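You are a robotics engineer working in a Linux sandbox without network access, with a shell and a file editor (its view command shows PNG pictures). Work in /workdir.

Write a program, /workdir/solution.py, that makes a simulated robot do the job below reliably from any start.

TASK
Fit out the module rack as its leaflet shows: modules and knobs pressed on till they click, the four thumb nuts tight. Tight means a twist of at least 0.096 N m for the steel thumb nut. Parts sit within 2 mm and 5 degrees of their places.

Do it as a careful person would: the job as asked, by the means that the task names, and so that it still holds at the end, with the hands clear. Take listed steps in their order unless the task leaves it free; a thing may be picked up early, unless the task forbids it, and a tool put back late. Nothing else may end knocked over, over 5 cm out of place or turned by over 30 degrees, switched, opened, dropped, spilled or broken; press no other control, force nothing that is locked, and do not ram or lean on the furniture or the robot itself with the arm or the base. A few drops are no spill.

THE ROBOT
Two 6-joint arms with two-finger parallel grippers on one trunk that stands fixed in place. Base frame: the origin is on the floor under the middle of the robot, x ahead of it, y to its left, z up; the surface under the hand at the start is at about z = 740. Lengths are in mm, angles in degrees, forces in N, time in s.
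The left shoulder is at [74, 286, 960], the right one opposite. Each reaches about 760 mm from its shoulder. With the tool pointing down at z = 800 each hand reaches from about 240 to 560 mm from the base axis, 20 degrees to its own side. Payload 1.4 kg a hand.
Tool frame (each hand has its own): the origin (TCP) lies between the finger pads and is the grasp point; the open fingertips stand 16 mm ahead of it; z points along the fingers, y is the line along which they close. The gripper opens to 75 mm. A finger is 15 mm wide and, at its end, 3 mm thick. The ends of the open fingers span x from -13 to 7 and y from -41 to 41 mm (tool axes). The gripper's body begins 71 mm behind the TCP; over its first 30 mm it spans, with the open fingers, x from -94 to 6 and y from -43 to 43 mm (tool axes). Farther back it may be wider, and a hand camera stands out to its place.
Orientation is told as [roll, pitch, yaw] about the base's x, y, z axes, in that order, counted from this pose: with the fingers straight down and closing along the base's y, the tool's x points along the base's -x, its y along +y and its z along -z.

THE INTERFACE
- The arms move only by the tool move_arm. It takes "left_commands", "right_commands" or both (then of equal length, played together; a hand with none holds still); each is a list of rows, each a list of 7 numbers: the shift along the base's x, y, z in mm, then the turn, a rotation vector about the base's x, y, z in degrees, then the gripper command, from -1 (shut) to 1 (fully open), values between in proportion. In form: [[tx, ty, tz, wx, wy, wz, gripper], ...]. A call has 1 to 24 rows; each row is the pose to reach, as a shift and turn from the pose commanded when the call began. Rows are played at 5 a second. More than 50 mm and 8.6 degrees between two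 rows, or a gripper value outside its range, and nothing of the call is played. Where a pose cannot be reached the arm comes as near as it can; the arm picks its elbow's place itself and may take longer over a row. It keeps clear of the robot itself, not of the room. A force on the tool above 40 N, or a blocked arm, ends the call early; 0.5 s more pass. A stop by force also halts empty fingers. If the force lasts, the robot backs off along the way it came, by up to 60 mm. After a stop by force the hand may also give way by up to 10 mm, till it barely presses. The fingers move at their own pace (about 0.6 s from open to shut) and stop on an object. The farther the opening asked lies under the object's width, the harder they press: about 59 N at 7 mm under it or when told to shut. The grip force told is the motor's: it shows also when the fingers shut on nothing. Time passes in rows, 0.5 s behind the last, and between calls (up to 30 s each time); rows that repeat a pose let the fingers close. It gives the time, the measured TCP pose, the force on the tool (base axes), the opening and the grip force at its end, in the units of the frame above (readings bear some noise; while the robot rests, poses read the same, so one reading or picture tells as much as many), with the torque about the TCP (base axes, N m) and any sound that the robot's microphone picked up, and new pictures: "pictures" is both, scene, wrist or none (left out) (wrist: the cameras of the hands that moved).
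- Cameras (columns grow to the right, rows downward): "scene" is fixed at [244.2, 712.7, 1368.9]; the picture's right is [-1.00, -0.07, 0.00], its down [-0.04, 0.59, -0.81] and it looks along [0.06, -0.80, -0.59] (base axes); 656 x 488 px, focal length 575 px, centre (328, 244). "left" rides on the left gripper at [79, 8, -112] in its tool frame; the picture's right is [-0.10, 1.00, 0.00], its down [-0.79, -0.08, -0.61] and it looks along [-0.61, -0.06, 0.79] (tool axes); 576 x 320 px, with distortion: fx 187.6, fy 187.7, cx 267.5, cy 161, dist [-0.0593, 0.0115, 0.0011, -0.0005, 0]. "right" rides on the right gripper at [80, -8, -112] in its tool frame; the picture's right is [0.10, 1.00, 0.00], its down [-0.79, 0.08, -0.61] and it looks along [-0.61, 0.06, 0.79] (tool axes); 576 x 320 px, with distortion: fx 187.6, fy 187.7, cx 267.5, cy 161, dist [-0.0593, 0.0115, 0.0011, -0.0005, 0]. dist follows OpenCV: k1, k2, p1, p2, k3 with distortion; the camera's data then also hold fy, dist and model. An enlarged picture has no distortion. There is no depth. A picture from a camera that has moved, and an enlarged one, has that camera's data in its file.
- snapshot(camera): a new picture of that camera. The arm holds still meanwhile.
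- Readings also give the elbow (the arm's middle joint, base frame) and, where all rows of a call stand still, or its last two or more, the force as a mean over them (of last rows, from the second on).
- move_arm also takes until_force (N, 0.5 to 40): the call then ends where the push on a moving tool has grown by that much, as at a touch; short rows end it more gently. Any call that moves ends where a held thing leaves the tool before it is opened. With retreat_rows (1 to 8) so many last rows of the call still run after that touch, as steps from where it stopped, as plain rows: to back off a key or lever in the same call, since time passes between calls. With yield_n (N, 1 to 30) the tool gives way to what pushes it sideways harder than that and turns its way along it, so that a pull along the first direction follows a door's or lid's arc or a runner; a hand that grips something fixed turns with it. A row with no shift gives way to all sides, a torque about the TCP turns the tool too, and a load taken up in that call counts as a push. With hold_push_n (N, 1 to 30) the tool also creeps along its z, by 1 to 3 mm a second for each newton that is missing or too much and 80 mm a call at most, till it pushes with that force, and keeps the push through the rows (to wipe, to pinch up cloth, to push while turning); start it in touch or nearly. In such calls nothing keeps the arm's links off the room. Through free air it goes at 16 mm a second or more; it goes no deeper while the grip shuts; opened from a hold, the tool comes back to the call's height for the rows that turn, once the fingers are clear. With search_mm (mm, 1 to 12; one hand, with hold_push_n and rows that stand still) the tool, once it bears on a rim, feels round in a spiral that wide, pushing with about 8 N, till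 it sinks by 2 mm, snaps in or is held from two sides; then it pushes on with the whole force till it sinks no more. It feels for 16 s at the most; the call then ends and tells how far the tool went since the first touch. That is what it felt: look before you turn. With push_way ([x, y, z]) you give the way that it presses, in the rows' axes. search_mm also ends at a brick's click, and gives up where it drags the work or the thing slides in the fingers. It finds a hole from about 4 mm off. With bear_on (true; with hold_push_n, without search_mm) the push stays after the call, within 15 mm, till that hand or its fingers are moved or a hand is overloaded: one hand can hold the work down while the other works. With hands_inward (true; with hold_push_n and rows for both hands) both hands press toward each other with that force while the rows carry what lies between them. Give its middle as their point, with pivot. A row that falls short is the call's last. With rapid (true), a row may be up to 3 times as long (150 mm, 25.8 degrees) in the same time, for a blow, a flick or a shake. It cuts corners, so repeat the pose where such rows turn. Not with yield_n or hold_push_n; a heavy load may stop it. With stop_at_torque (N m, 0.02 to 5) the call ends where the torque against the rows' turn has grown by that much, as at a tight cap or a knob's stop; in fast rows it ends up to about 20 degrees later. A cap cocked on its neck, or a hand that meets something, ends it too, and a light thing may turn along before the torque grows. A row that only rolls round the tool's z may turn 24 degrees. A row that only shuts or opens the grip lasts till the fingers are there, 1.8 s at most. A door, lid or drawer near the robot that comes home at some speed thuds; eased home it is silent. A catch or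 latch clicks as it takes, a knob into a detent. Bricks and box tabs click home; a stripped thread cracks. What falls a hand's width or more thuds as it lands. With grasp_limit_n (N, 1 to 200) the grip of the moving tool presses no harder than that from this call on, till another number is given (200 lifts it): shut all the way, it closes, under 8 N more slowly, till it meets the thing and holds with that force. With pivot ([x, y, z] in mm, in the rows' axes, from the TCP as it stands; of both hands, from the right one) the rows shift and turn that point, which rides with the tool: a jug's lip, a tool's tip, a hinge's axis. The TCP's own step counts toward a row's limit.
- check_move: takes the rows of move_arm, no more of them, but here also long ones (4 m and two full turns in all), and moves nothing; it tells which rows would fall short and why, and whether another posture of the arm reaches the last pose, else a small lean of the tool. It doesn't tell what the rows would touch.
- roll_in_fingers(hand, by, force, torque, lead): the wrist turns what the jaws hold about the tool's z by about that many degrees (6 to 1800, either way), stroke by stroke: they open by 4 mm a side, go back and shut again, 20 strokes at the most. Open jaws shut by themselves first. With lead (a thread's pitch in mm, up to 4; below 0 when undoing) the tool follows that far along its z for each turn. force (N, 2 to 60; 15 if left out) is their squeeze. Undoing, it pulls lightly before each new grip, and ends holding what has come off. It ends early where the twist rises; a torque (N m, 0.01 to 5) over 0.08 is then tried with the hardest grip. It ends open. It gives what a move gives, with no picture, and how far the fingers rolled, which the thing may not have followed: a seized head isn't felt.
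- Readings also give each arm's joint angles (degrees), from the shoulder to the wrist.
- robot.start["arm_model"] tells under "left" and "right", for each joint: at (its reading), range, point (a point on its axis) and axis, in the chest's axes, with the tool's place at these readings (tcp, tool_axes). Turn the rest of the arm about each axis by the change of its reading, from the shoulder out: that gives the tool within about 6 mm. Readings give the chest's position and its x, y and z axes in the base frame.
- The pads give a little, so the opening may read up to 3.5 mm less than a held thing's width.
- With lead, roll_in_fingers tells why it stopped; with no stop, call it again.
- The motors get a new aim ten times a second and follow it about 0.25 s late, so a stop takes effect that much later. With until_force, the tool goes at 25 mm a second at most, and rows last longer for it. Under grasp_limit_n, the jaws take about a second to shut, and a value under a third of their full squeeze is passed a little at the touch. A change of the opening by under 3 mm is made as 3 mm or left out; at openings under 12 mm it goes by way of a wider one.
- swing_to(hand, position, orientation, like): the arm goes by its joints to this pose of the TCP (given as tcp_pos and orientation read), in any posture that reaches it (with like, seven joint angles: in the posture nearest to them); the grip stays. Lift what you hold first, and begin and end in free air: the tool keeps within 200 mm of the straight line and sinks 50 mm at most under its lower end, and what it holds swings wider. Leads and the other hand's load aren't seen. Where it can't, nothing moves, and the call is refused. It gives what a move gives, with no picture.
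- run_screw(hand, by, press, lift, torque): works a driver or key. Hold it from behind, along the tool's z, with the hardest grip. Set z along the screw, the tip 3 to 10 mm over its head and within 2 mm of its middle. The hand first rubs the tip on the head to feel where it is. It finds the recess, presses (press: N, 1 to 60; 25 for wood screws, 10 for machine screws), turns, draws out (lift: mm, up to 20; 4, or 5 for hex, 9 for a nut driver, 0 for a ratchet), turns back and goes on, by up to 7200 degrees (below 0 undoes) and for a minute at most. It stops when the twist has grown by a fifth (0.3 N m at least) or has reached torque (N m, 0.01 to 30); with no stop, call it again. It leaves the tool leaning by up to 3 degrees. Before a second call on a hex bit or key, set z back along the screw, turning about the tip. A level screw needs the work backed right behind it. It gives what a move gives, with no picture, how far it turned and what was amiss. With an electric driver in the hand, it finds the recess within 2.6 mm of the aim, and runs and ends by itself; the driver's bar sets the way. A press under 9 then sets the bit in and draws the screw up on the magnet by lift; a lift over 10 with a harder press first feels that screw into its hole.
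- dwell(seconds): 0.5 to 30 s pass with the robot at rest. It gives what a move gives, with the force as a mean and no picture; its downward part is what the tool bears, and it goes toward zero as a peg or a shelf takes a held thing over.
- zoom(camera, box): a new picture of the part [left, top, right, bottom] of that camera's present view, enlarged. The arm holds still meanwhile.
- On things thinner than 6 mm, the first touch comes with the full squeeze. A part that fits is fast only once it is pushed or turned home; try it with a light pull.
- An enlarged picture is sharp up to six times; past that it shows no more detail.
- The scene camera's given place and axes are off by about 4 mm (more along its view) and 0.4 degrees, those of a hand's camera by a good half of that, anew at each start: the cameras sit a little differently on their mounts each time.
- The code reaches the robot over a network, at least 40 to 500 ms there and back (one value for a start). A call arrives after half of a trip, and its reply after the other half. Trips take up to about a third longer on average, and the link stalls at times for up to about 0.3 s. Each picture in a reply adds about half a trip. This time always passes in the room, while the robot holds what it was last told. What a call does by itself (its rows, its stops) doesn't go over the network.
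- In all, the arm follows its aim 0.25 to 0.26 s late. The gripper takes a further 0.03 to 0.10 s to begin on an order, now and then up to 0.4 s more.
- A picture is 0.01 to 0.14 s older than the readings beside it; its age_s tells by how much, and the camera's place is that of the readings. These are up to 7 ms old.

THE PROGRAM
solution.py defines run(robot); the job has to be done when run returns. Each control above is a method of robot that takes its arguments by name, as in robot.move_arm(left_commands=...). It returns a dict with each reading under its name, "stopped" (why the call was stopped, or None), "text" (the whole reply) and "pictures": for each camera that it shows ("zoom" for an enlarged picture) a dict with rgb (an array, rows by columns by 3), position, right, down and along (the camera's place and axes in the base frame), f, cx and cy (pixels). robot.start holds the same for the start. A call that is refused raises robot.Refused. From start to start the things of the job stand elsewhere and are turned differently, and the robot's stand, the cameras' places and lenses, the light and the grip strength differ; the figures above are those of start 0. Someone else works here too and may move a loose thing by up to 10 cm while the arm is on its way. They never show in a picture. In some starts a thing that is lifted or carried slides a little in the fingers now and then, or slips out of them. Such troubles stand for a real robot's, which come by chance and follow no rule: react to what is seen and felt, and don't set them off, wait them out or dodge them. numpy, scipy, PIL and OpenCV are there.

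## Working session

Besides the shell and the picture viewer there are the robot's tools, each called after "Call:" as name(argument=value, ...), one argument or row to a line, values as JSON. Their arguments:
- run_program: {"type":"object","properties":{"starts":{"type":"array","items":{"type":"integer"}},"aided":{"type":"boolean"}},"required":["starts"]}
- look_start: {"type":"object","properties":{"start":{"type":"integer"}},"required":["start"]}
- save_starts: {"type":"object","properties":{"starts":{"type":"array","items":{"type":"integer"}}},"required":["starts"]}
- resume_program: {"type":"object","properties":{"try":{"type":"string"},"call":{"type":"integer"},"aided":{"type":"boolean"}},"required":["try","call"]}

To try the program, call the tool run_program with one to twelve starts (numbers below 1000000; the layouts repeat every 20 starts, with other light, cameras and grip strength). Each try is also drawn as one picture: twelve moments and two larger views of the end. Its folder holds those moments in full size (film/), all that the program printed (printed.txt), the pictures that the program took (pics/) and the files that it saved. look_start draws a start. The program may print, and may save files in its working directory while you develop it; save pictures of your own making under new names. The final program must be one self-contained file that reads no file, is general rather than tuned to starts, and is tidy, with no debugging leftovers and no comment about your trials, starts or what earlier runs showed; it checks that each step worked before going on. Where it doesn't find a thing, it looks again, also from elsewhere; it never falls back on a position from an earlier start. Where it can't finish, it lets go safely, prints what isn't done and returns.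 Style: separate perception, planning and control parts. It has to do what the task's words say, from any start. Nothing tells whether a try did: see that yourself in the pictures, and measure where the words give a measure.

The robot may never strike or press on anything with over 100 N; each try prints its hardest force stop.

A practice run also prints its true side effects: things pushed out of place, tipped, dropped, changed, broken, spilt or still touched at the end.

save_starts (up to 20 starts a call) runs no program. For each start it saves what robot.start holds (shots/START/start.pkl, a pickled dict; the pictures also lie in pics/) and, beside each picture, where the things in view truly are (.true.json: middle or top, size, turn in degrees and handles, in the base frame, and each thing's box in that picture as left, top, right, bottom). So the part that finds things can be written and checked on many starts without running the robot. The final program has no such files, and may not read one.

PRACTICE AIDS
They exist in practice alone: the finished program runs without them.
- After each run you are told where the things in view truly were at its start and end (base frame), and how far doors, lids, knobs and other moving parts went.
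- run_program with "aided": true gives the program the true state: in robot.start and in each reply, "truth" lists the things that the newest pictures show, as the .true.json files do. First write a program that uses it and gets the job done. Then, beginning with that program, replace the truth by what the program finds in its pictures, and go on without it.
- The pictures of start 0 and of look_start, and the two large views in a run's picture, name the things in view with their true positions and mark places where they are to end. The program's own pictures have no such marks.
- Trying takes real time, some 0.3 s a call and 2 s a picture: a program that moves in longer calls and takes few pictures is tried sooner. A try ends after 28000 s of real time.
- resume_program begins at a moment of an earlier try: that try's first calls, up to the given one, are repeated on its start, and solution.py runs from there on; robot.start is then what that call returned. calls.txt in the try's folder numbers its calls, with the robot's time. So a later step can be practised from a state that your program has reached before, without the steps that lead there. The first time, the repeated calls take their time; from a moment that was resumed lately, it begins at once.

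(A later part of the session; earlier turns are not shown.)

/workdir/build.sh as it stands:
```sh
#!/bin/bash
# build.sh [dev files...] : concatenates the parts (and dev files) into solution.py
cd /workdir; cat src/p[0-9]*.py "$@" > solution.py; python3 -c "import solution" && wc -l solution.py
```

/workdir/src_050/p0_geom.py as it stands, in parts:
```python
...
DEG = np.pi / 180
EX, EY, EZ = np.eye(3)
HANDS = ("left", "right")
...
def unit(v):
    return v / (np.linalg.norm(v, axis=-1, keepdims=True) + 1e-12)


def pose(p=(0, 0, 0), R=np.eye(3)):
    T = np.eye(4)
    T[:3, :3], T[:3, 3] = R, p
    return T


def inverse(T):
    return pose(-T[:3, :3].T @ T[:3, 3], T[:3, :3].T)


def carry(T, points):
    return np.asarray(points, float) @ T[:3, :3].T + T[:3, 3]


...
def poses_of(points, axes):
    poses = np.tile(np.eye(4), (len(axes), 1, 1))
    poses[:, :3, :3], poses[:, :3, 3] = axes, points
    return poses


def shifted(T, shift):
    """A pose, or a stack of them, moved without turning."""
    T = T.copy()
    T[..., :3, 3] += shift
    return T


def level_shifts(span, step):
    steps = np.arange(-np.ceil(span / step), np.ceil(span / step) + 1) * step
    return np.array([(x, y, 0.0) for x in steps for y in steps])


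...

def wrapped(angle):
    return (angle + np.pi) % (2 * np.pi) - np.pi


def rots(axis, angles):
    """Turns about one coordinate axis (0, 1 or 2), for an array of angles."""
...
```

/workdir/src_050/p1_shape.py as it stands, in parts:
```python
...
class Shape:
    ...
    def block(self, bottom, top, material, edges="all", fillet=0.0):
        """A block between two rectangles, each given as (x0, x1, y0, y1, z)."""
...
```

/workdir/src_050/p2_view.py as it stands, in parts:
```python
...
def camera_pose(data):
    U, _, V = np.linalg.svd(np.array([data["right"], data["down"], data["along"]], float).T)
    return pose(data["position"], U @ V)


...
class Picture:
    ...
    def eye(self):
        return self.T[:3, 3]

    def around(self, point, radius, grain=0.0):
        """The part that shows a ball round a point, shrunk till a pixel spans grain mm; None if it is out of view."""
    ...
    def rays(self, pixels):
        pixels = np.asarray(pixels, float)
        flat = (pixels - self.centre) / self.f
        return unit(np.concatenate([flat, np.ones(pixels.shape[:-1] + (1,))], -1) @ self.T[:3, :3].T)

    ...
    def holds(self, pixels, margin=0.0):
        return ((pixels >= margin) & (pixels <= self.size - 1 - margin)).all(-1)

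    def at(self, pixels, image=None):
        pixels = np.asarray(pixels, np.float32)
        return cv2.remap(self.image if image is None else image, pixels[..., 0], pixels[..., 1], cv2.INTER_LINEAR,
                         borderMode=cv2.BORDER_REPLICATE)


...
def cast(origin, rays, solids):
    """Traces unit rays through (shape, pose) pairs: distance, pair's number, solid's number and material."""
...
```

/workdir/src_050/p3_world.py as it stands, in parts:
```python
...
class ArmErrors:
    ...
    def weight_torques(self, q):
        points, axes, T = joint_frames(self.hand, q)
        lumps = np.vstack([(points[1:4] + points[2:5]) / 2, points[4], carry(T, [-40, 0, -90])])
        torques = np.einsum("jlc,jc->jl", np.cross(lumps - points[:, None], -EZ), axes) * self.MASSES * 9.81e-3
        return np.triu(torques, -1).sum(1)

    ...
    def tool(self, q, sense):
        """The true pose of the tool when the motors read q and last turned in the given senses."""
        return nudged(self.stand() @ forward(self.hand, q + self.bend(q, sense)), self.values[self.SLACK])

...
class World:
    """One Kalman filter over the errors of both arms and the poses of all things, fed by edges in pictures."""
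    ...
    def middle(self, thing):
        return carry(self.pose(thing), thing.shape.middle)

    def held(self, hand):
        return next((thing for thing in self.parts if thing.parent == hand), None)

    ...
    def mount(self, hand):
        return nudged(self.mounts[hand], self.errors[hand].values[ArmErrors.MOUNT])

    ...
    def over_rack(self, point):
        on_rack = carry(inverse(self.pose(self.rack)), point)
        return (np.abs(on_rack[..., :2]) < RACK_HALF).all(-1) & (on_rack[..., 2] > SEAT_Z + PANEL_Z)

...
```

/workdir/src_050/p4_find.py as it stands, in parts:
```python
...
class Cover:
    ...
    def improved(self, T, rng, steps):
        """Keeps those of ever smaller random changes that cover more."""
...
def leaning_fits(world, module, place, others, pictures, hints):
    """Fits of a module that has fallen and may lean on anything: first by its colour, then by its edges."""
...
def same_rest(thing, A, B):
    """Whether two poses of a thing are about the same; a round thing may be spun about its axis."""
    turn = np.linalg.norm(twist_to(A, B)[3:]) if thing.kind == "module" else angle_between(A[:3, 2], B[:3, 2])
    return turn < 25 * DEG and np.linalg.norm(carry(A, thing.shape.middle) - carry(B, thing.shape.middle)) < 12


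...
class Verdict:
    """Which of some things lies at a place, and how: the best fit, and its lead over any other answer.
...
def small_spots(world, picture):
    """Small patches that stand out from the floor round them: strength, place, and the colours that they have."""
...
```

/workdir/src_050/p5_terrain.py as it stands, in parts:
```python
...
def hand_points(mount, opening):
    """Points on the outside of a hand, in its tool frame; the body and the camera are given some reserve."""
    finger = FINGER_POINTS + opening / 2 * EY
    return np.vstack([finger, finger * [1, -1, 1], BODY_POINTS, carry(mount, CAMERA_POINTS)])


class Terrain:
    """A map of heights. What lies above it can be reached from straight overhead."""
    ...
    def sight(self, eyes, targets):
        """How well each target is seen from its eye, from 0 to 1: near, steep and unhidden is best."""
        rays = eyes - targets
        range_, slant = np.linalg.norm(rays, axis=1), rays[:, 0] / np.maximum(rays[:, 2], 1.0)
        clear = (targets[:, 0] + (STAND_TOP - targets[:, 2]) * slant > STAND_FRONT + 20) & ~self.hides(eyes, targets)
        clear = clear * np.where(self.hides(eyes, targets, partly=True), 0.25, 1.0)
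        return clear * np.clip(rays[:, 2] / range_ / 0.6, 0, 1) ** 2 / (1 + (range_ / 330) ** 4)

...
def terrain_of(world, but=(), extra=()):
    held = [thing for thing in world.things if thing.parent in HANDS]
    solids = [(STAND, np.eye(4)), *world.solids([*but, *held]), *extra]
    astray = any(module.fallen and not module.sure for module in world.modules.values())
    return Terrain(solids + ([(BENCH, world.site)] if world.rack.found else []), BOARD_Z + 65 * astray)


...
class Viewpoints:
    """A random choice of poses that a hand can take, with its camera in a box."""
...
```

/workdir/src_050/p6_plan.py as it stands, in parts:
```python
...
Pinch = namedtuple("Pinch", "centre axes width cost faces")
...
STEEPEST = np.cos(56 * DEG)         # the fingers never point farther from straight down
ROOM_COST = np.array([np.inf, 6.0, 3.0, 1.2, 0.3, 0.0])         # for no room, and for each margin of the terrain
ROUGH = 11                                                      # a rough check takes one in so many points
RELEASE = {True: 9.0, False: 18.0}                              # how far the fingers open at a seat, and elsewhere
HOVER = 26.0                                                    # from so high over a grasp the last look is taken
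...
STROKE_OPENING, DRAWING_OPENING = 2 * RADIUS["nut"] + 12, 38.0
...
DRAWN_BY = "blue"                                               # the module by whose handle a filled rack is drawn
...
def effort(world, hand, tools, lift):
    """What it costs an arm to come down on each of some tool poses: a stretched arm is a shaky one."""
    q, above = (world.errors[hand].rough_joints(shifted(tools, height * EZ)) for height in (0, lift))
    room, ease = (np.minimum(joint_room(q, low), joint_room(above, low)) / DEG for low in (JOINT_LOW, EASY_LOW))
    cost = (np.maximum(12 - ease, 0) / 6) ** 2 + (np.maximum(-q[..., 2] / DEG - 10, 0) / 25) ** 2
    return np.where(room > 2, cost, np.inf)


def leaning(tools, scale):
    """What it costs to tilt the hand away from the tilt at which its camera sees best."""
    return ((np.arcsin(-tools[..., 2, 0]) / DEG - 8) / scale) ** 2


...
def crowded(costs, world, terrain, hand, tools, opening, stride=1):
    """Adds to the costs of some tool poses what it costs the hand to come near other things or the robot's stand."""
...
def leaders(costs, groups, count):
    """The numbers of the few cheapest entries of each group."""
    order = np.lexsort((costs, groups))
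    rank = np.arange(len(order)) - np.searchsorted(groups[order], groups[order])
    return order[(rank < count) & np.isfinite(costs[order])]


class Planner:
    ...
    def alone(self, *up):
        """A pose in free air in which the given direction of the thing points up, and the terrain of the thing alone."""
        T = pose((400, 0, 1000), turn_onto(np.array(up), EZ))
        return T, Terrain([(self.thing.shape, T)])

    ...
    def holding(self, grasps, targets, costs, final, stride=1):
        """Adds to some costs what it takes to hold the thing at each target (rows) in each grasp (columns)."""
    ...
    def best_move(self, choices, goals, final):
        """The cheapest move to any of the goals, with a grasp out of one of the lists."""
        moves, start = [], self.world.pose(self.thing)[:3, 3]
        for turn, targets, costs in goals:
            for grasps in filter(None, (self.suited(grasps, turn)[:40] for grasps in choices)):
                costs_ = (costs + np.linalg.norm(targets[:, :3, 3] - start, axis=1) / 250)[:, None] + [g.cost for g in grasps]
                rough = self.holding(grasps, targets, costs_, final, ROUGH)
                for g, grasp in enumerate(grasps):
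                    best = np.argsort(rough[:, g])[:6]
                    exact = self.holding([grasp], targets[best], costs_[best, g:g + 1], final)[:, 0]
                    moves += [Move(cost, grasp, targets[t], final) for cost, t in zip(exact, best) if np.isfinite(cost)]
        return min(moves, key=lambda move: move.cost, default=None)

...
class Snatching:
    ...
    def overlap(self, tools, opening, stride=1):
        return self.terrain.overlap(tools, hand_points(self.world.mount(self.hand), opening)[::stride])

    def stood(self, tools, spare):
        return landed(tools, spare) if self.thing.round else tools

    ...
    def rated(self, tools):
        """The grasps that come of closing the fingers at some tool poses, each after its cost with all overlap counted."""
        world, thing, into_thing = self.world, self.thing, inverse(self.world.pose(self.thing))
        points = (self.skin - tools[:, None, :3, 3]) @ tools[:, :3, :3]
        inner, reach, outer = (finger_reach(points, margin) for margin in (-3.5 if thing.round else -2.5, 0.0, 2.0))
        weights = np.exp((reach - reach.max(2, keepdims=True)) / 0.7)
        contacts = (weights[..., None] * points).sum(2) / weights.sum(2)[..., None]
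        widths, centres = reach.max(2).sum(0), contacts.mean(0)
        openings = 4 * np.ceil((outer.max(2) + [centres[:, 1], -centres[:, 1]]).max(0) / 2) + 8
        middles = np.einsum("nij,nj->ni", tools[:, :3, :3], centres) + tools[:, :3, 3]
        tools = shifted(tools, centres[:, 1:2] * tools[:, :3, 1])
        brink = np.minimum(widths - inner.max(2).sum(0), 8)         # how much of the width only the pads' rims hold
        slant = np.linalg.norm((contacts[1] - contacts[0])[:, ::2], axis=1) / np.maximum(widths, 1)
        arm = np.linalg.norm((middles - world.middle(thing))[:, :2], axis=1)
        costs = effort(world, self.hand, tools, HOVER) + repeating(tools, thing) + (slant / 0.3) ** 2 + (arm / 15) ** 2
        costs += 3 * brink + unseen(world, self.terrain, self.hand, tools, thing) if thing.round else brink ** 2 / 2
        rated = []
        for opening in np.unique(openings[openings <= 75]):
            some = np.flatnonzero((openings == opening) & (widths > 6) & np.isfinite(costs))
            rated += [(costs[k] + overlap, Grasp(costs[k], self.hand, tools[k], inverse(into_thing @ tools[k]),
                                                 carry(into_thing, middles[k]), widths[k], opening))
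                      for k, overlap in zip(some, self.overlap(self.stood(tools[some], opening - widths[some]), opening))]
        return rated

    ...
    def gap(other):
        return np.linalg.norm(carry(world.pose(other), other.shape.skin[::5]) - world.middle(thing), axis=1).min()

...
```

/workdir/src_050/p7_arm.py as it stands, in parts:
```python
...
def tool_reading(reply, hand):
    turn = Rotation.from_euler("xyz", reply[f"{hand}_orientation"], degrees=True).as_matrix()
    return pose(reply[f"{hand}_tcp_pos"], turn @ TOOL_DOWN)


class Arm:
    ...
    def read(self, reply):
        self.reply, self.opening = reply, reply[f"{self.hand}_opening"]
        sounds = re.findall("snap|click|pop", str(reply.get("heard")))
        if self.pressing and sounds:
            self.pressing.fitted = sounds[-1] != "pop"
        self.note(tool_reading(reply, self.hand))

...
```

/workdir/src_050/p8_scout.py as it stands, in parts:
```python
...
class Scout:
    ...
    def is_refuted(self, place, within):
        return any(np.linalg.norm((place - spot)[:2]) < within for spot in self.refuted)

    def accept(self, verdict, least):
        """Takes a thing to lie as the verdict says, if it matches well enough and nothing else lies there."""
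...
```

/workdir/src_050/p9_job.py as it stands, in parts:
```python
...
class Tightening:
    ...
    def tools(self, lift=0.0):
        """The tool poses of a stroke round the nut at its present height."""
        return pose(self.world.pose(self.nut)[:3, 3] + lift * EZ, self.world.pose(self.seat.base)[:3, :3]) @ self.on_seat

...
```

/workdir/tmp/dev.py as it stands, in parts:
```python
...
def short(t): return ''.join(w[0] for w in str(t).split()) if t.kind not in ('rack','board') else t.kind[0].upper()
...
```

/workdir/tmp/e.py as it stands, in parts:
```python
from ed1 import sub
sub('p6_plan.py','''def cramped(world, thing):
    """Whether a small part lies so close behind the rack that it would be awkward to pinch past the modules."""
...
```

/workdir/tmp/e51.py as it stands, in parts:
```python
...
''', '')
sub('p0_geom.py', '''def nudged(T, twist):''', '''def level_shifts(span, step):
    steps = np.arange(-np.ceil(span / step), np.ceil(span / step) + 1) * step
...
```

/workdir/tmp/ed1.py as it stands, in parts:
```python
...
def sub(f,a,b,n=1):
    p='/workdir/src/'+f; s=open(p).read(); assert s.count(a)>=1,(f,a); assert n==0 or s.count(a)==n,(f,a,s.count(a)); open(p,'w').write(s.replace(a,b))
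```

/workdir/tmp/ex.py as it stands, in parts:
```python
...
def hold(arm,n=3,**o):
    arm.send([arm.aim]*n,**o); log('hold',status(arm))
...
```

```bash
cd /workdir && cat > tmp/wrap.py <<'E'
import glob, ast
N = {
('p1',72): '''            lengths = [np.linalg.norm(np.diff(v, axis=k), axis=3).max() for k in range(3)]
            grid = np.stack(np.meshgrid(*map(steps, lengths)), -1)''',
('p1',151): '''        shape.block((*sorted((21 * k, 48 * k)), -16.8, 16.8, 0),
                    (*sorted((19 * k, 49.75 * k)), -18.6, 18.6, 6.1), colour)''',
('p2',104): '''    """A camera's colour cast: the commonest pale colour of the place where the grey board lies, in wide views."""''',
('p2',108): '''        shown = picture.holds(pixels, 3) & (depth > 0)
        colours.append(picture.at(pixels[None], cv2.blur(picture.image, (5, 5)))[0][shown])''',
('p2',212): '''        turning -= spin * (turning * spin).sum(1, keepdims=True)        # a round thing's spin does not show''',
('p3',81): '''        values = self.values
        return values[self.OFFSET] + values[self.FLEX] * self.weight_torques(q) + values[self.PLAY] * sense''',
('p3',284): '''                ray = unit(now[k][:3, 3] - picture.eye)         # a small thing's size tells too little of its range''',
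('p4',100): '''    slides = [*np.outer((0, 2, 4, 6, 9, 12), -EZ),
              *(tool[:3, :3] @ (x, 0, z) for x in (-4, 0, 4) for z in (0, -3, -6, -9))]''',
('p4',146): '''            gain = np.interp(odds, (0, 0.3, 0.5, 1), (-1, 0, 0, 1)) * (material != self.colour)
            self.views.append((part.eye, rays, known, gain))''',
('p4',160): '''        turns = rots(2, rng.uniform(-np.pi, np.pi, count)) @ rots(1, lean[0])
        turns = turns @ rots(0, rng.integers(0, 4, count) * np.pi / 2 + lean[1])''',
('p4',179): '''    guesses = sorted(cover.guesses(rng, 1500), key=cover)[-20:]
    guesses = sorted((cover.improved(T, rng, 150) for T in guesses), key=cover)''',
('p4',180): '''    flips = [body @ pose(R=rots(2, a * np.pi) @ rots(0, b * np.pi / 2)) @ inverse(body)
             for a in range(2) for b in range(4)]''',
('p4',196): '''        ranges = cast(picture.eye, unit(ray + level_shifts(5, 5)), [picture.hand, (STAND, np.eye(4)), *others])[0]
        hidden = ranges < np.linalg.norm(ray) - 25''',
('p4',235): '''            fits += [(fit, things[0]) for fit in leaning_fits(world, things[0], place, others, self.views, hints)
                     if fit.score > flat + 0.08]''',
('p4',240): '''            rivals = [fit.score for fit, thing in fits
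                      if thing is not self.thing or not same_rest(thing, fit.T, self.fit.T)]''',
('p4',247): '''    """For each pixel: its point a little over the floor, and whether no known thing of these materials hides it."""''',
('p4',250): '''    board = world.board
    solids = [(board.shape, world.pose(board)), picture.hand, (STAND, np.eye(4)), *world.solids([board])]''',
('p4',252): '''    taken = (owner > 0) & np.isin(material, [MATERIAL[name] for name in materials])
    taken |= (owner == 0) & (material == MATERIAL["any"])''',
('p4',253): '''    taken = np.kron(taken.reshape(pixels.shape[:2]), np.ones((step, step), np.uint8))
    taken = cv2.dilate(taken, np.ones((5, 5), np.uint8))''',
('p4',279): '''    gx, gy = (cv2.Sobel(np.log(image + 12), cv2.CV_32F, *order, scale=0.125) * free[..., None]
              for order in ((1, 0), (0, 1)))''',
('p4',306): '''        share = near.sum() / around.sum()
        strength = weakest[peak] ** 2 / strongest[peak] * (odd[peak] - 0.7 * surround) * share ** 4''',
('p5',36): '''    """A tool's pose so much higher. Near the stand, which the hands keep clear of, the way up slants off it."""''',
('p5',112): '''        ways = [targets + np.minimum(rise / np.maximum(rays[:, 2:], 1.0), 1) * rays
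                for rise in (14, 24, 36, 48, 58, 68, 85, 97)]''',
('p6',40): '''        return [*(Pinch(handle, rots(2, k * np.pi / 2), (25.8, 7.8)[k % 2], 2.0 * (k % 2), [(-EZ, 8.7)])
                  for k in range(4)),''',
('p6',75): '''    """Tool poses that pinch a thing which rests at T, its poses in the tool, the costs, and each hold's number."""''',
('p6',79): '''    steep = (axes[..., 2, 2] < -STEEPEST) & (np.abs(axes[..., 2, 1]) < 0.62)
    i, j = np.nonzero(steep & (askew[:, None] * 11 < spare - 5))''',
('p6',84): '''        overshoot = np.where(normal[:, 2] > STEEPEST,
                             np.minimum(overshoot, free / np.maximum(normal[:, 2], 0.1)), overshoot)''',
('p6',88): '''    costs = pinch.cost + (askew[i] / (12 * DEG)) ** 2 + 16 * axes[:, 2, 1] ** 2
    costs += 0.6 * np.maximum(4 - overshoot, 0) ** 1.5''',
('p6',133): '''    costs[possible] += (ROOM_COST[np.searchsorted((0, *Terrain.MARGINS), room)]
                        + (np.maximum(32 - from_stand, 0) / 10) ** 2)''',
('p6',161): '''        """A pose in free air in which a direction of the thing points up, and the terrain of the thing alone."""''',
('p6',166): '''        """Those grasps in which the thing can be taken up or set down when turned so; all, if no turn is given."""''',
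('p6',193): '''            rough = crowded(costs[best], world, self.terrain, hand, stood[best], opening, ROUGH)
            best = best[leaders(rough, ways[best], 90 / step)]''',
('p6',220): '''        count = 1000 if self.thing.round else 12000
        spots = carry(world.pose(world.board), uniform(-1, 1, (count, 3)) * [*BOARD_HALF, 0])''',
('p6',234): '''            seated = self.world.pose(self.seat.base) @ self.seat.local
            yield np.eye(3), seated @ poses_of(0.0, rots(2, spins)), 0 * spins''',
('p6',260): '''        lift = self.seat.entry + 14 if final else HOVER
        costs = costs + leaning(tools, 15 if final else 35) + effort(world, hand, tools, lift)''',
('p6',267): '''            opening = width + RELEASE[final]
            costs[:, same] = crowded(costs[:, same], world, self.terrain, hand, tools[:, same], opening, stride)''',
('p6',275): '''                way = np.linalg.norm(targets[:, :3, 3] - start, axis=1)
                costs_ = (costs + way / 250)[:, None] + [grasp.cost for grasp in grasps]''',
('p6',308): '''            goals += [(None, shifted(targets, drop * EZ), costs + drop)
                      for drop in ((4, 8, 12) if self.thing.round else (4,))]''',
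('p6',342): '''        """The grasps that come of closing the fingers at some tool poses, each after its cost with all overlap."""''',
('p6',362): '''                      for k, overlap in zip(some, overlaps)]''',
('p6',373): '''                                            self.stood(grasp.tool[None], grasp.opening - grasp.width),
                                            grasp.opening)[0])''',
('p6',389): '''    neighbours = [other for other in world.parts if other.loose and other is not thing and gap(other) < 150]
    neighbours.sort(key=gap)''',
('p6',421): '''    """The hand, and the tool pose in which it pinches the rack's middle wall, or a seated module's handle."""''',
('p6',453): '''        costs = effort(world, hand, tools, 22) + leaning(tools, 25)
        costs = crowded(costs, world, terrain, hand, tools, STROKE_OPENING)''',
('p7',104): '''            driven = np.abs(aims[-1] - path[-1] - self.slack) > 0.99 * self.FRICTION
            moved = (np.abs(self.q - before) > 0.08 * DEG) & driven''',
('p7',106): '''            slack = np.clip(slack, trail - 1.4 * self.FRICTION, trail + 1.4 * self.FRICTION)
            self.slack = np.clip(slack, -4 * DEG, 4 * DEG)''',
('p7',148): '''        """Goes so far along a way against a steady load, adding to the command what the joints fall short."""''',
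('p7',160): '''        load = [carry(held.local, held.shape.skin)] if held else []
        return np.vstack([hand_points(self.world.mount(self.hand), width), *load])''',
('p8',29): '''            score = max(score for part, score in scores.items()
                        if part is thing or (part.parent is thing and part.fitted))''',
('p8',42): '''        headroom = (terrain.unknown_base - BOARD_Z) * EZ
        return Viewpoints(self.world, terrain, hand, centre + low, centre + high + headroom, count)''',
('p8',192): '''            if place is None or self.is_refuted(place, 20):
                continue
            if self.accept(Verdict(world, [module], place, [picture], 35), self.LIKELY):''',
('p8',201): '''        spots = sorted(small_spots(world, picture), key=lambda spot: -spot[0] - 5 * bool(spot[2]))
        for _, place, colours in spots[:14]:''',
('p8',205): '''            tries = sum(np.linalg.norm(place - spot) < 9 for spot in tried)
            if things and not self.is_refuted(place, 10) and tries < 3:''',
('p8',247): '''        """Looks closely at where a thing is thought to lie, from more sides till it is clear what lies there."""''',
('p8',270): '''        """Looks from two sides at a part that does not match on its seat; if it is not there, it counts as lost."""''',
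('p8',310): '''            thing = max(found, key=lambda thing: (not thing.loose, world.over_rack(world.middle(thing)),
                                                  thing.sure, thing.plain, world.middle(thing)[1]))''',
('p8',311): None,
('p8',337): '''        poor = scores.get(thing, 1.0) < POOR_MATCH
        if poor and terrain_of(world, [thing]).sight(picture.eye, world.middle(thing)[None])[0]:''',
('p9',141): '''        """Lets go of what is not to be lifted, takes the hands up, and sets down what they still hold."""''',
('p9',290): '''        with contextlib.suppress(Setback):      # a turned nut is let go: it may have caught, and would lift the rack''',
('p9',340): '''        """Takes the hand off a part that it has put on, and sees if that is there; a click counts if it sits low."""''',
('p9',350): '''        """Pushes a part home: a knob in a fresh pinch, which keeps it from tipping; a module with shut fingertips."""''',
('p9',392): '''        centre = self.world.pose(self.nut)[:3, 3] + lift * EZ
        return pose(centre, self.world.pose(self.seat.base)[:3, :3]) @ self.on_seat''',
('p9',485): '''        self.world = World({hand: inverse(tool_reading(start, hand)) @ camera_pose(start["pictures"][hand])
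                            for hand in HANDS})''',
('p9',514): '''        if ("module", DRAWN_BY) in self.done and not self.fit("module", DRAWN_BY):      # a pull may unclick it''',
}
for f in sorted(glob.glob('src/p*.py')):
    key = f[4:6]; lines = open(f).read().split('\n'); out = []
    for n, line in enumerate(lines, 1):
        if (key, n) in N:
            if N[key, n] is not None: out.append(N[key, n])
        else: out.append(line)
    open(f, 'w').write('\n'.join(out))
E
python3 tmp/wrap.py && cd tmp && python3 - <<'E'
from ed1 import sub
sub('p6_plan.py', '''np.isfinite(costs))
            rated += [(costs[k] + overlap''', '''np.isfinite(costs))
            overlaps = self.overlap(self.stood(tools[some], opening - widths[some]), opening)
            rated += [(costs[k] + overlap''')
sub('p0_geom.py', '''def wrapped(angle):
    return (angle + np.pi) % (2 * np.pi) - np.pi


''', '')
sub('p6_plan.py', '''                costs_ = (costs + way / 250)[:, None] + [grasp.cost for grasp in grasps]
                rough = self.holding(grasps, targets, costs_, final, ROUGH)''', '''                totals = (costs + way / 250)[:, None] + [grasp.cost for grasp in grasps]
                rough = self.holding(grasps, targets, totals, final, ROUGH)''')
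sub('p6_plan.py', "costs_[best, g:g + 1]", "totals[best, g:g + 1]")
E
cd /workdir && ./build.sh && awk 'length($0) > 120 { print substr(FILENAME,5,2) ":" FNR ":" $0 }' src/p*.py; diff -U2 src_050/p4_find.py src/p4_find.py | cut -c1-130; diff -U3 src_050/p2_view.py src/p2_view.py | cut -c1-130
```

```text
3106 solution.py
--- src_050/p4_find.py	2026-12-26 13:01:00.254790258 +0000
+++ src/p4_find.py	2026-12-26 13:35:00.700658838 +0000
@@ -98,5 +98,6 @@
     tool, T, others = world.pose(thing.parent), world.pose(thing), world.solids([thing])
     pads = carry(tool, GRIP_POINT)
-    slides = [*np.outer((0, 2, 4, 6, 9, 12), -EZ), *(tool[:3, :3] @ (x, 0, z) for x in (-4, 0, 4) for z in (0, -3, -6, -9))]
+    slides = [*np.outer((0, 2, 4, 6, 9, 12), -EZ),
+              *(tool[:3, :3] @ (x, 0, z) for x in (-4, 0, 4) for z in (0, -3, -6, -9))]
     poses = [pose(pads + slide, rot(swing * DEG * tool[:3, 1])) @ shifted(T, -pads)
              for slide in slides for swing in (0, -5, 5, -12, 12, -22, 22)]
@@ -144,5 +145,6 @@
             rays = part.rays(np.stack(np.meshgrid(*(np.arange(2, n, 4) - 0.5 for n in part.size)), -1)).reshape(-1, 3)
             known, _, _, material = cast(part.eye, rays, [part.hand, *others])
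-            self.views.append((part.eye, rays, known, np.interp(odds, (0, 0.3, 0.5, 1), (-1, 0, 0, 1)) * (material != self.colour
+            gain = np.interp(odds, (0, 0.3, 0.5, 1), (-1, 0, 0, 1)) * (material != self.colour)
+            self.views.append((part.eye, rays, known, gain))
         self.total = sum(np.maximum(gain, 0).sum() for *_, gain in self.views)
 
@@ -158,5 +160,6 @@
         eye, rays, _, gain = self.views[0]
         ray, lean = np.maximum(gain, 1e-6) @ rays, rng.uniform(0, 30 * DEG, count) * rng.normal(size=(2, count))
-        turns = rots(2, rng.uniform(-np.pi, np.pi, count)) @ rots(1, lean[0]) @ rots(0, rng.integers(0, 4, count) * np.pi / 2 + l
+        turns = rots(2, rng.uniform(-np.pi, np.pi, count)) @ rots(1, lean[0])
+        turns = turns @ rots(0, rng.integers(0, 4, count) * np.pi / 2 + lean[1])
         middles = eye + np.outer((BOARD_Z + rng.uniform(25, 100, count) - eye[2]) / ray[2], ray)
         return poses_of(middles - turns @ self.shape.middle, turns)
@@ -177,6 +180,8 @@
     if cover.total < 25:
         return []
-    guesses = sorted((cover.improved(T, rng, 150) for T in sorted(cover.guesses(rng, 1500), key=cover)[-20:]), key=cover)
-    flips = [body @ pose(R=rots(2, a * np.pi) @ rots(0, b * np.pi / 2)) @ inverse(body) for a in range(2) for b in range(4)]
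+    guesses = sorted(cover.guesses(rng, 1500), key=cover)[-20:]
+    guesses = sorted((cover.improved(T, rng, 150) for T in guesses), key=cover)
+    flips = [body @ pose(R=rots(2, a * np.pi) @ rots(0, b * np.pi / 2)) @ inverse(body)
+             for a in range(2) for b in range(4)]
     least = cover(guesses[-1]) - 0.2
     guesses = [*hints, *(cover.improved(T @ flip, rng, 80) for T in guesses[-8:] for flip in flips)]
@@ -194,5 +199,6 @@
         pixel, depth = picture.project(place)
         ray = place - picture.eye
-        hidden = cast(picture.eye, unit(ray + level_shifts(5, 5)), [picture.hand, (STAND, np.eye(4)), *others])[0] < np.linalg.no
+        ranges = cast(picture.eye, unit(ray + level_shifts(5, 5)), [picture.hand, (STAND, np.eye(4)), *others])[0]
+        hidden = ranges < np.linalg.norm(ray) - 25
         if depth > 0 and picture.holds(pixel, 10) and hidden.mean() < 0.5:
             rated.append([min(picture.f / depth, 2.5) * (1 - hidden.mean()), picture, ray])
@@ -233,10 +239,12 @@
         flat = max((fit.score for fit, _ in fits), default=0.0)
         if hints is not None and not things[0].round and flat < 0.7:
-            fits += [(fit, things[0]) for fit in leaning_fits(world, things[0], place, others, self.views, hints) if fit.score > 
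+            fits += [(fit, things[0]) for fit in leaning_fits(world, things[0], place, others, self.views, hints)
+                     if fit.score > flat + 0.08]
         fits.sort(key=lambda entry: -entry[0].score)
         self.score = self.lead = 0.0
         if fits:
             self.fit, self.thing = fits[0]
-            rivals = [fit.score for fit, thing in fits if thing is not self.thing or not same_rest(thing, fit.T, self.fit.T)]
+            rivals = [fit.score for fit, thing in fits
+                      if thing is not self.thing or not same_rest(thing, fit.T, self.fit.T)]
             self.score = self.fit.score
             self.lead = self.score - max(rivals, default=0.0)
@@ -245,11 +253,14 @@
 
 def unexplained(world, picture, materials=MATERIALS):
-    """For each pixel: the point that it shows a little over the floor, and whether nothing known of these materials is in the wa
+    """For each pixel: its point a little over the floor, and whether no known thing of these materials hides it."""
     step = 3
     pixels = np.stack(np.meshgrid(*(np.arange(1, n + 2, step) for n in picture.size)), -1)
-    solids = [(world.board.shape, world.pose(world.board)), picture.hand, (STAND, np.eye(4)), *world.solids([world.board])]
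+    board = world.board
+    solids = [(board.shape, world.pose(board)), picture.hand, (STAND, np.eye(4)), *world.solids([board])]
     _, owner, _, material = cast(picture.eye, picture.rays(pixels.reshape(-1, 2)), solids)
-    taken = ((owner > 0) & np.isin(material, [MATERIAL[name] for name in materials])) | ((owner == 0) & (material == MATERIAL["an
-    taken = cv2.dilate(np.kron(taken.reshape(pixels.shape[:2]), np.ones((step, step), np.uint8)), np.ones((5, 5), np.uint8))
+    taken = (owner > 0) & np.isin(material, [MATERIAL[name] for name in materials])
+    taken |= (owner == 0) & (material == MATERIAL["any"])
+    taken = np.kron(taken.reshape(pixels.shape[:2]), np.ones((step, step), np.uint8))
+    taken = cv2.dilate(taken, np.ones((5, 5), np.uint8))
     width, height = picture.size
     points = picture.on_level(np.stack(np.meshgrid(np.arange(width), np.arange(height)), -1), BOARD_Z + 5)
@@ -277,5 +288,6 @@
 def outline_strengths(image, free, grain):
     """How strong the edges round each pixel are in their weakest direction, and in their strongest."""
-    gx, gy = (cv2.Sobel(np.log(image + 12), cv2.CV_32F, *order, scale=0.125) * free[..., None] for order in ((1, 0), (0, 1)))
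+    gx, gy = (cv2.Sobel(np.log(image + 12), cv2.CV_32F, *order, scale=0.125) * free[..., None]
+              for order in ((1, 0), (0, 1)))
     steepness = np.sqrt((gx * gx + gy * gy).sum(2)) + 1e-6
     weight = np.clip(steepness - 0.02, 0, 0.08) / steepness ** 2 * 1000 / grain
@@ -304,5 +316,6 @@
         near, surround = free & around, np.sort(picture.at(picture.project(points[peak] + ring)[0][None], odd)[0])[-4]
         colours = [colour for colour in COLOURS if areas[near] @ (odds[near, MATERIAL[colour]] > 0.55) > 12]
-        strength = weakest[peak] ** 2 / strongest[peak] * (odd[peak] - 0.7 * surround) * (near.sum() / around.sum()) ** 4
+        share = near.sum() / around.sum()
+        strength = weakest[peak] ** 2 / strongest[peak] * (odd[peak] - 0.7 * surround) * share ** 4
         if strength > (0.15 if colours else 0.5):
             spots.append((strength, picture.on_level(peak[::-1], world.floor(points[peak]) + 7), colours))
--- src_050/p2_view.py	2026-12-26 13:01:00.254656838 +0000
+++ src/p2_view.py	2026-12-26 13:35:00.696029414 +0000
@@ -101,11 +101,12 @@
 
 
 def white_of(views):
-    """A camera's colour cast: the commonest pale colour in which its wide views show the bench where the grey board lies."""
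+    """A camera's colour cast: the commonest pale colour of the place where the grey board lies, in wide views."""
     colours = [np.full((1, 3), 100.0)]
     for picture in (Picture(data, 1.0) for data in views):
         pixels, depth = picture.project(BENCH_MIDDLE + level_shifts(190, 10) * [0.75, 1, 1])
-        colours.append(picture.at(pixels[None], cv2.blur(picture.image, (5, 5)))[0][picture.holds(pixels, 3) & (depth > 0)])
+        shown = picture.holds(pixels, 3) & (depth > 0)
+        colours.append(picture.at(pixels[None], cv2.blur(picture.image, (5, 5)))[0][shown])
     colours = np.vstack(colours)
     colours = colours[(colours.min(1) > 20) & (colours.max(1) < 245)]
     colours /= colours.mean(1, keepdims=True)
@@ -209,7 +210,7 @@
         total = odds.sum(1)
         frames = np.asarray(poses)[self.owner, :3]
         turning, spin = np.cross(points - frames[..., 3], rate), frames[..., 2] * self.round[:, None]
-        turning -= spin * (turning * spin).sum(1, keepdims=True)        # a round thing looks the same however it is spun
+        turning -= spin * (turning * spin).sum(1, keepdims=True)        # a round thing's spin does not show
         return (odds * miss).sum(1) / (total + 1e-9), total / (total + 0.12), np.c_[rate, turning]
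 
     def noise(self):
```

```bash
cd /workdir && export OPENBLAS_NUM_THREADS=1 && cat tmp/replay.py | head -50; grep -n "share" src/p4_find.py; time python3 tmp/replay.py src runs/051_start487 420 2>&1 | tail -5
```

```text
"""replay.py srcdir run call out : runs the program of srcdir on the logged replies till that call, and pickles the job"""
import sys,glob,pickle,os
for f in sorted(glob.glob(sys.argv[1]+'/p[0-9]*.py')): exec(compile(open(f).read(),f,'exec'))
run_dir,stops=sys.argv[2],[int(v) for v in sys.argv[3].split(',')]
L=pickle.load(open(run_dir+'/log.pkl','rb'))
files=[f for f in sorted(glob.glob(run_dir+'/pics/*.png'),key=lambda f:int(os.path.basename(f).split('_')[0])) if '/000_' not in f]
rgb=lambda f: cv2.imread(f)[:,:,::-1].copy()
class Stop(BaseException): pass
class Fake:
    class Refused(Exception): pass
    def __init__(s):
        s.start=dict(L[0][2]); s.start['pictures']={c:dict(p,rgb=rgb(f'{run_dir}/pics/000_{c}.png')) for c,p in s.start['pictures'].items()}; s.i=0; s.k=0
    def __getattr__(s,name):
        def call(**kw):
            s.i+=1; n,k,r,_=L[s.i]
            if n!=name: print('diverged at',s.i,n,name); raise Stop
            r=dict(r); pics={}
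            for c,p in r.get('pictures',{}).items(): pics[c]=dict(p,rgb=rgb(files[s.k])); s.k+=1
            r['pictures']=pics
            return r
        return call
robot=Fake(); job=Job(robot)
_obs=World.observe
def observe(w,picture,hand,opening):
    if robot.i in stops:
        pickle.dump((w,picture,hand,opening),open(f'/workdir/tmp/st_{os.path.basename(run_dir)}_{robot.i}.pkl','wb')); stops.remove(robot.i); print('saved',robot.i)
        if not stops: raise Stop
    return _obs(w,picture,hand,opening)
World.observe=observe
try: job.carry_out()
except Stop: pass
64:            for share in np.linspace(1, 0, 5):
67:                    sigma = 0.9 * (reach / 2) ** share
152:        share = 0.0
155:            share += gain[(material == self.colour) & (distance < known + 5)].sum() / self.total
156:        return share
318:        share = near.sum() / around.sum()
319:        strength = weakest[peak] ** 2 / strongest[peak] * (odd[peak] - 0.7 * surround) * share ** 4
Setback: the left arm stopped: stopped in row 9 (left hand): the held thing left the tool; the commanded pose is now the measured one.
Setback: the left arm stopped: stopped in row 9 (left hand): the held thing left the tool; the commanded pose is now the measured one.
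Setback: the left arm stopped: stopped in row 4 (left hand): the held thing left the tool; the commanded pose is now the measured one.
real	3m10.516s
user	3m9.454s
sys	0m0.519s
```

```bash
cd /workdir && cp -r src src_052 && ./build.sh && grep -c "Spy\|trace" solution.py
```

```text
3106 solution.py
0
```

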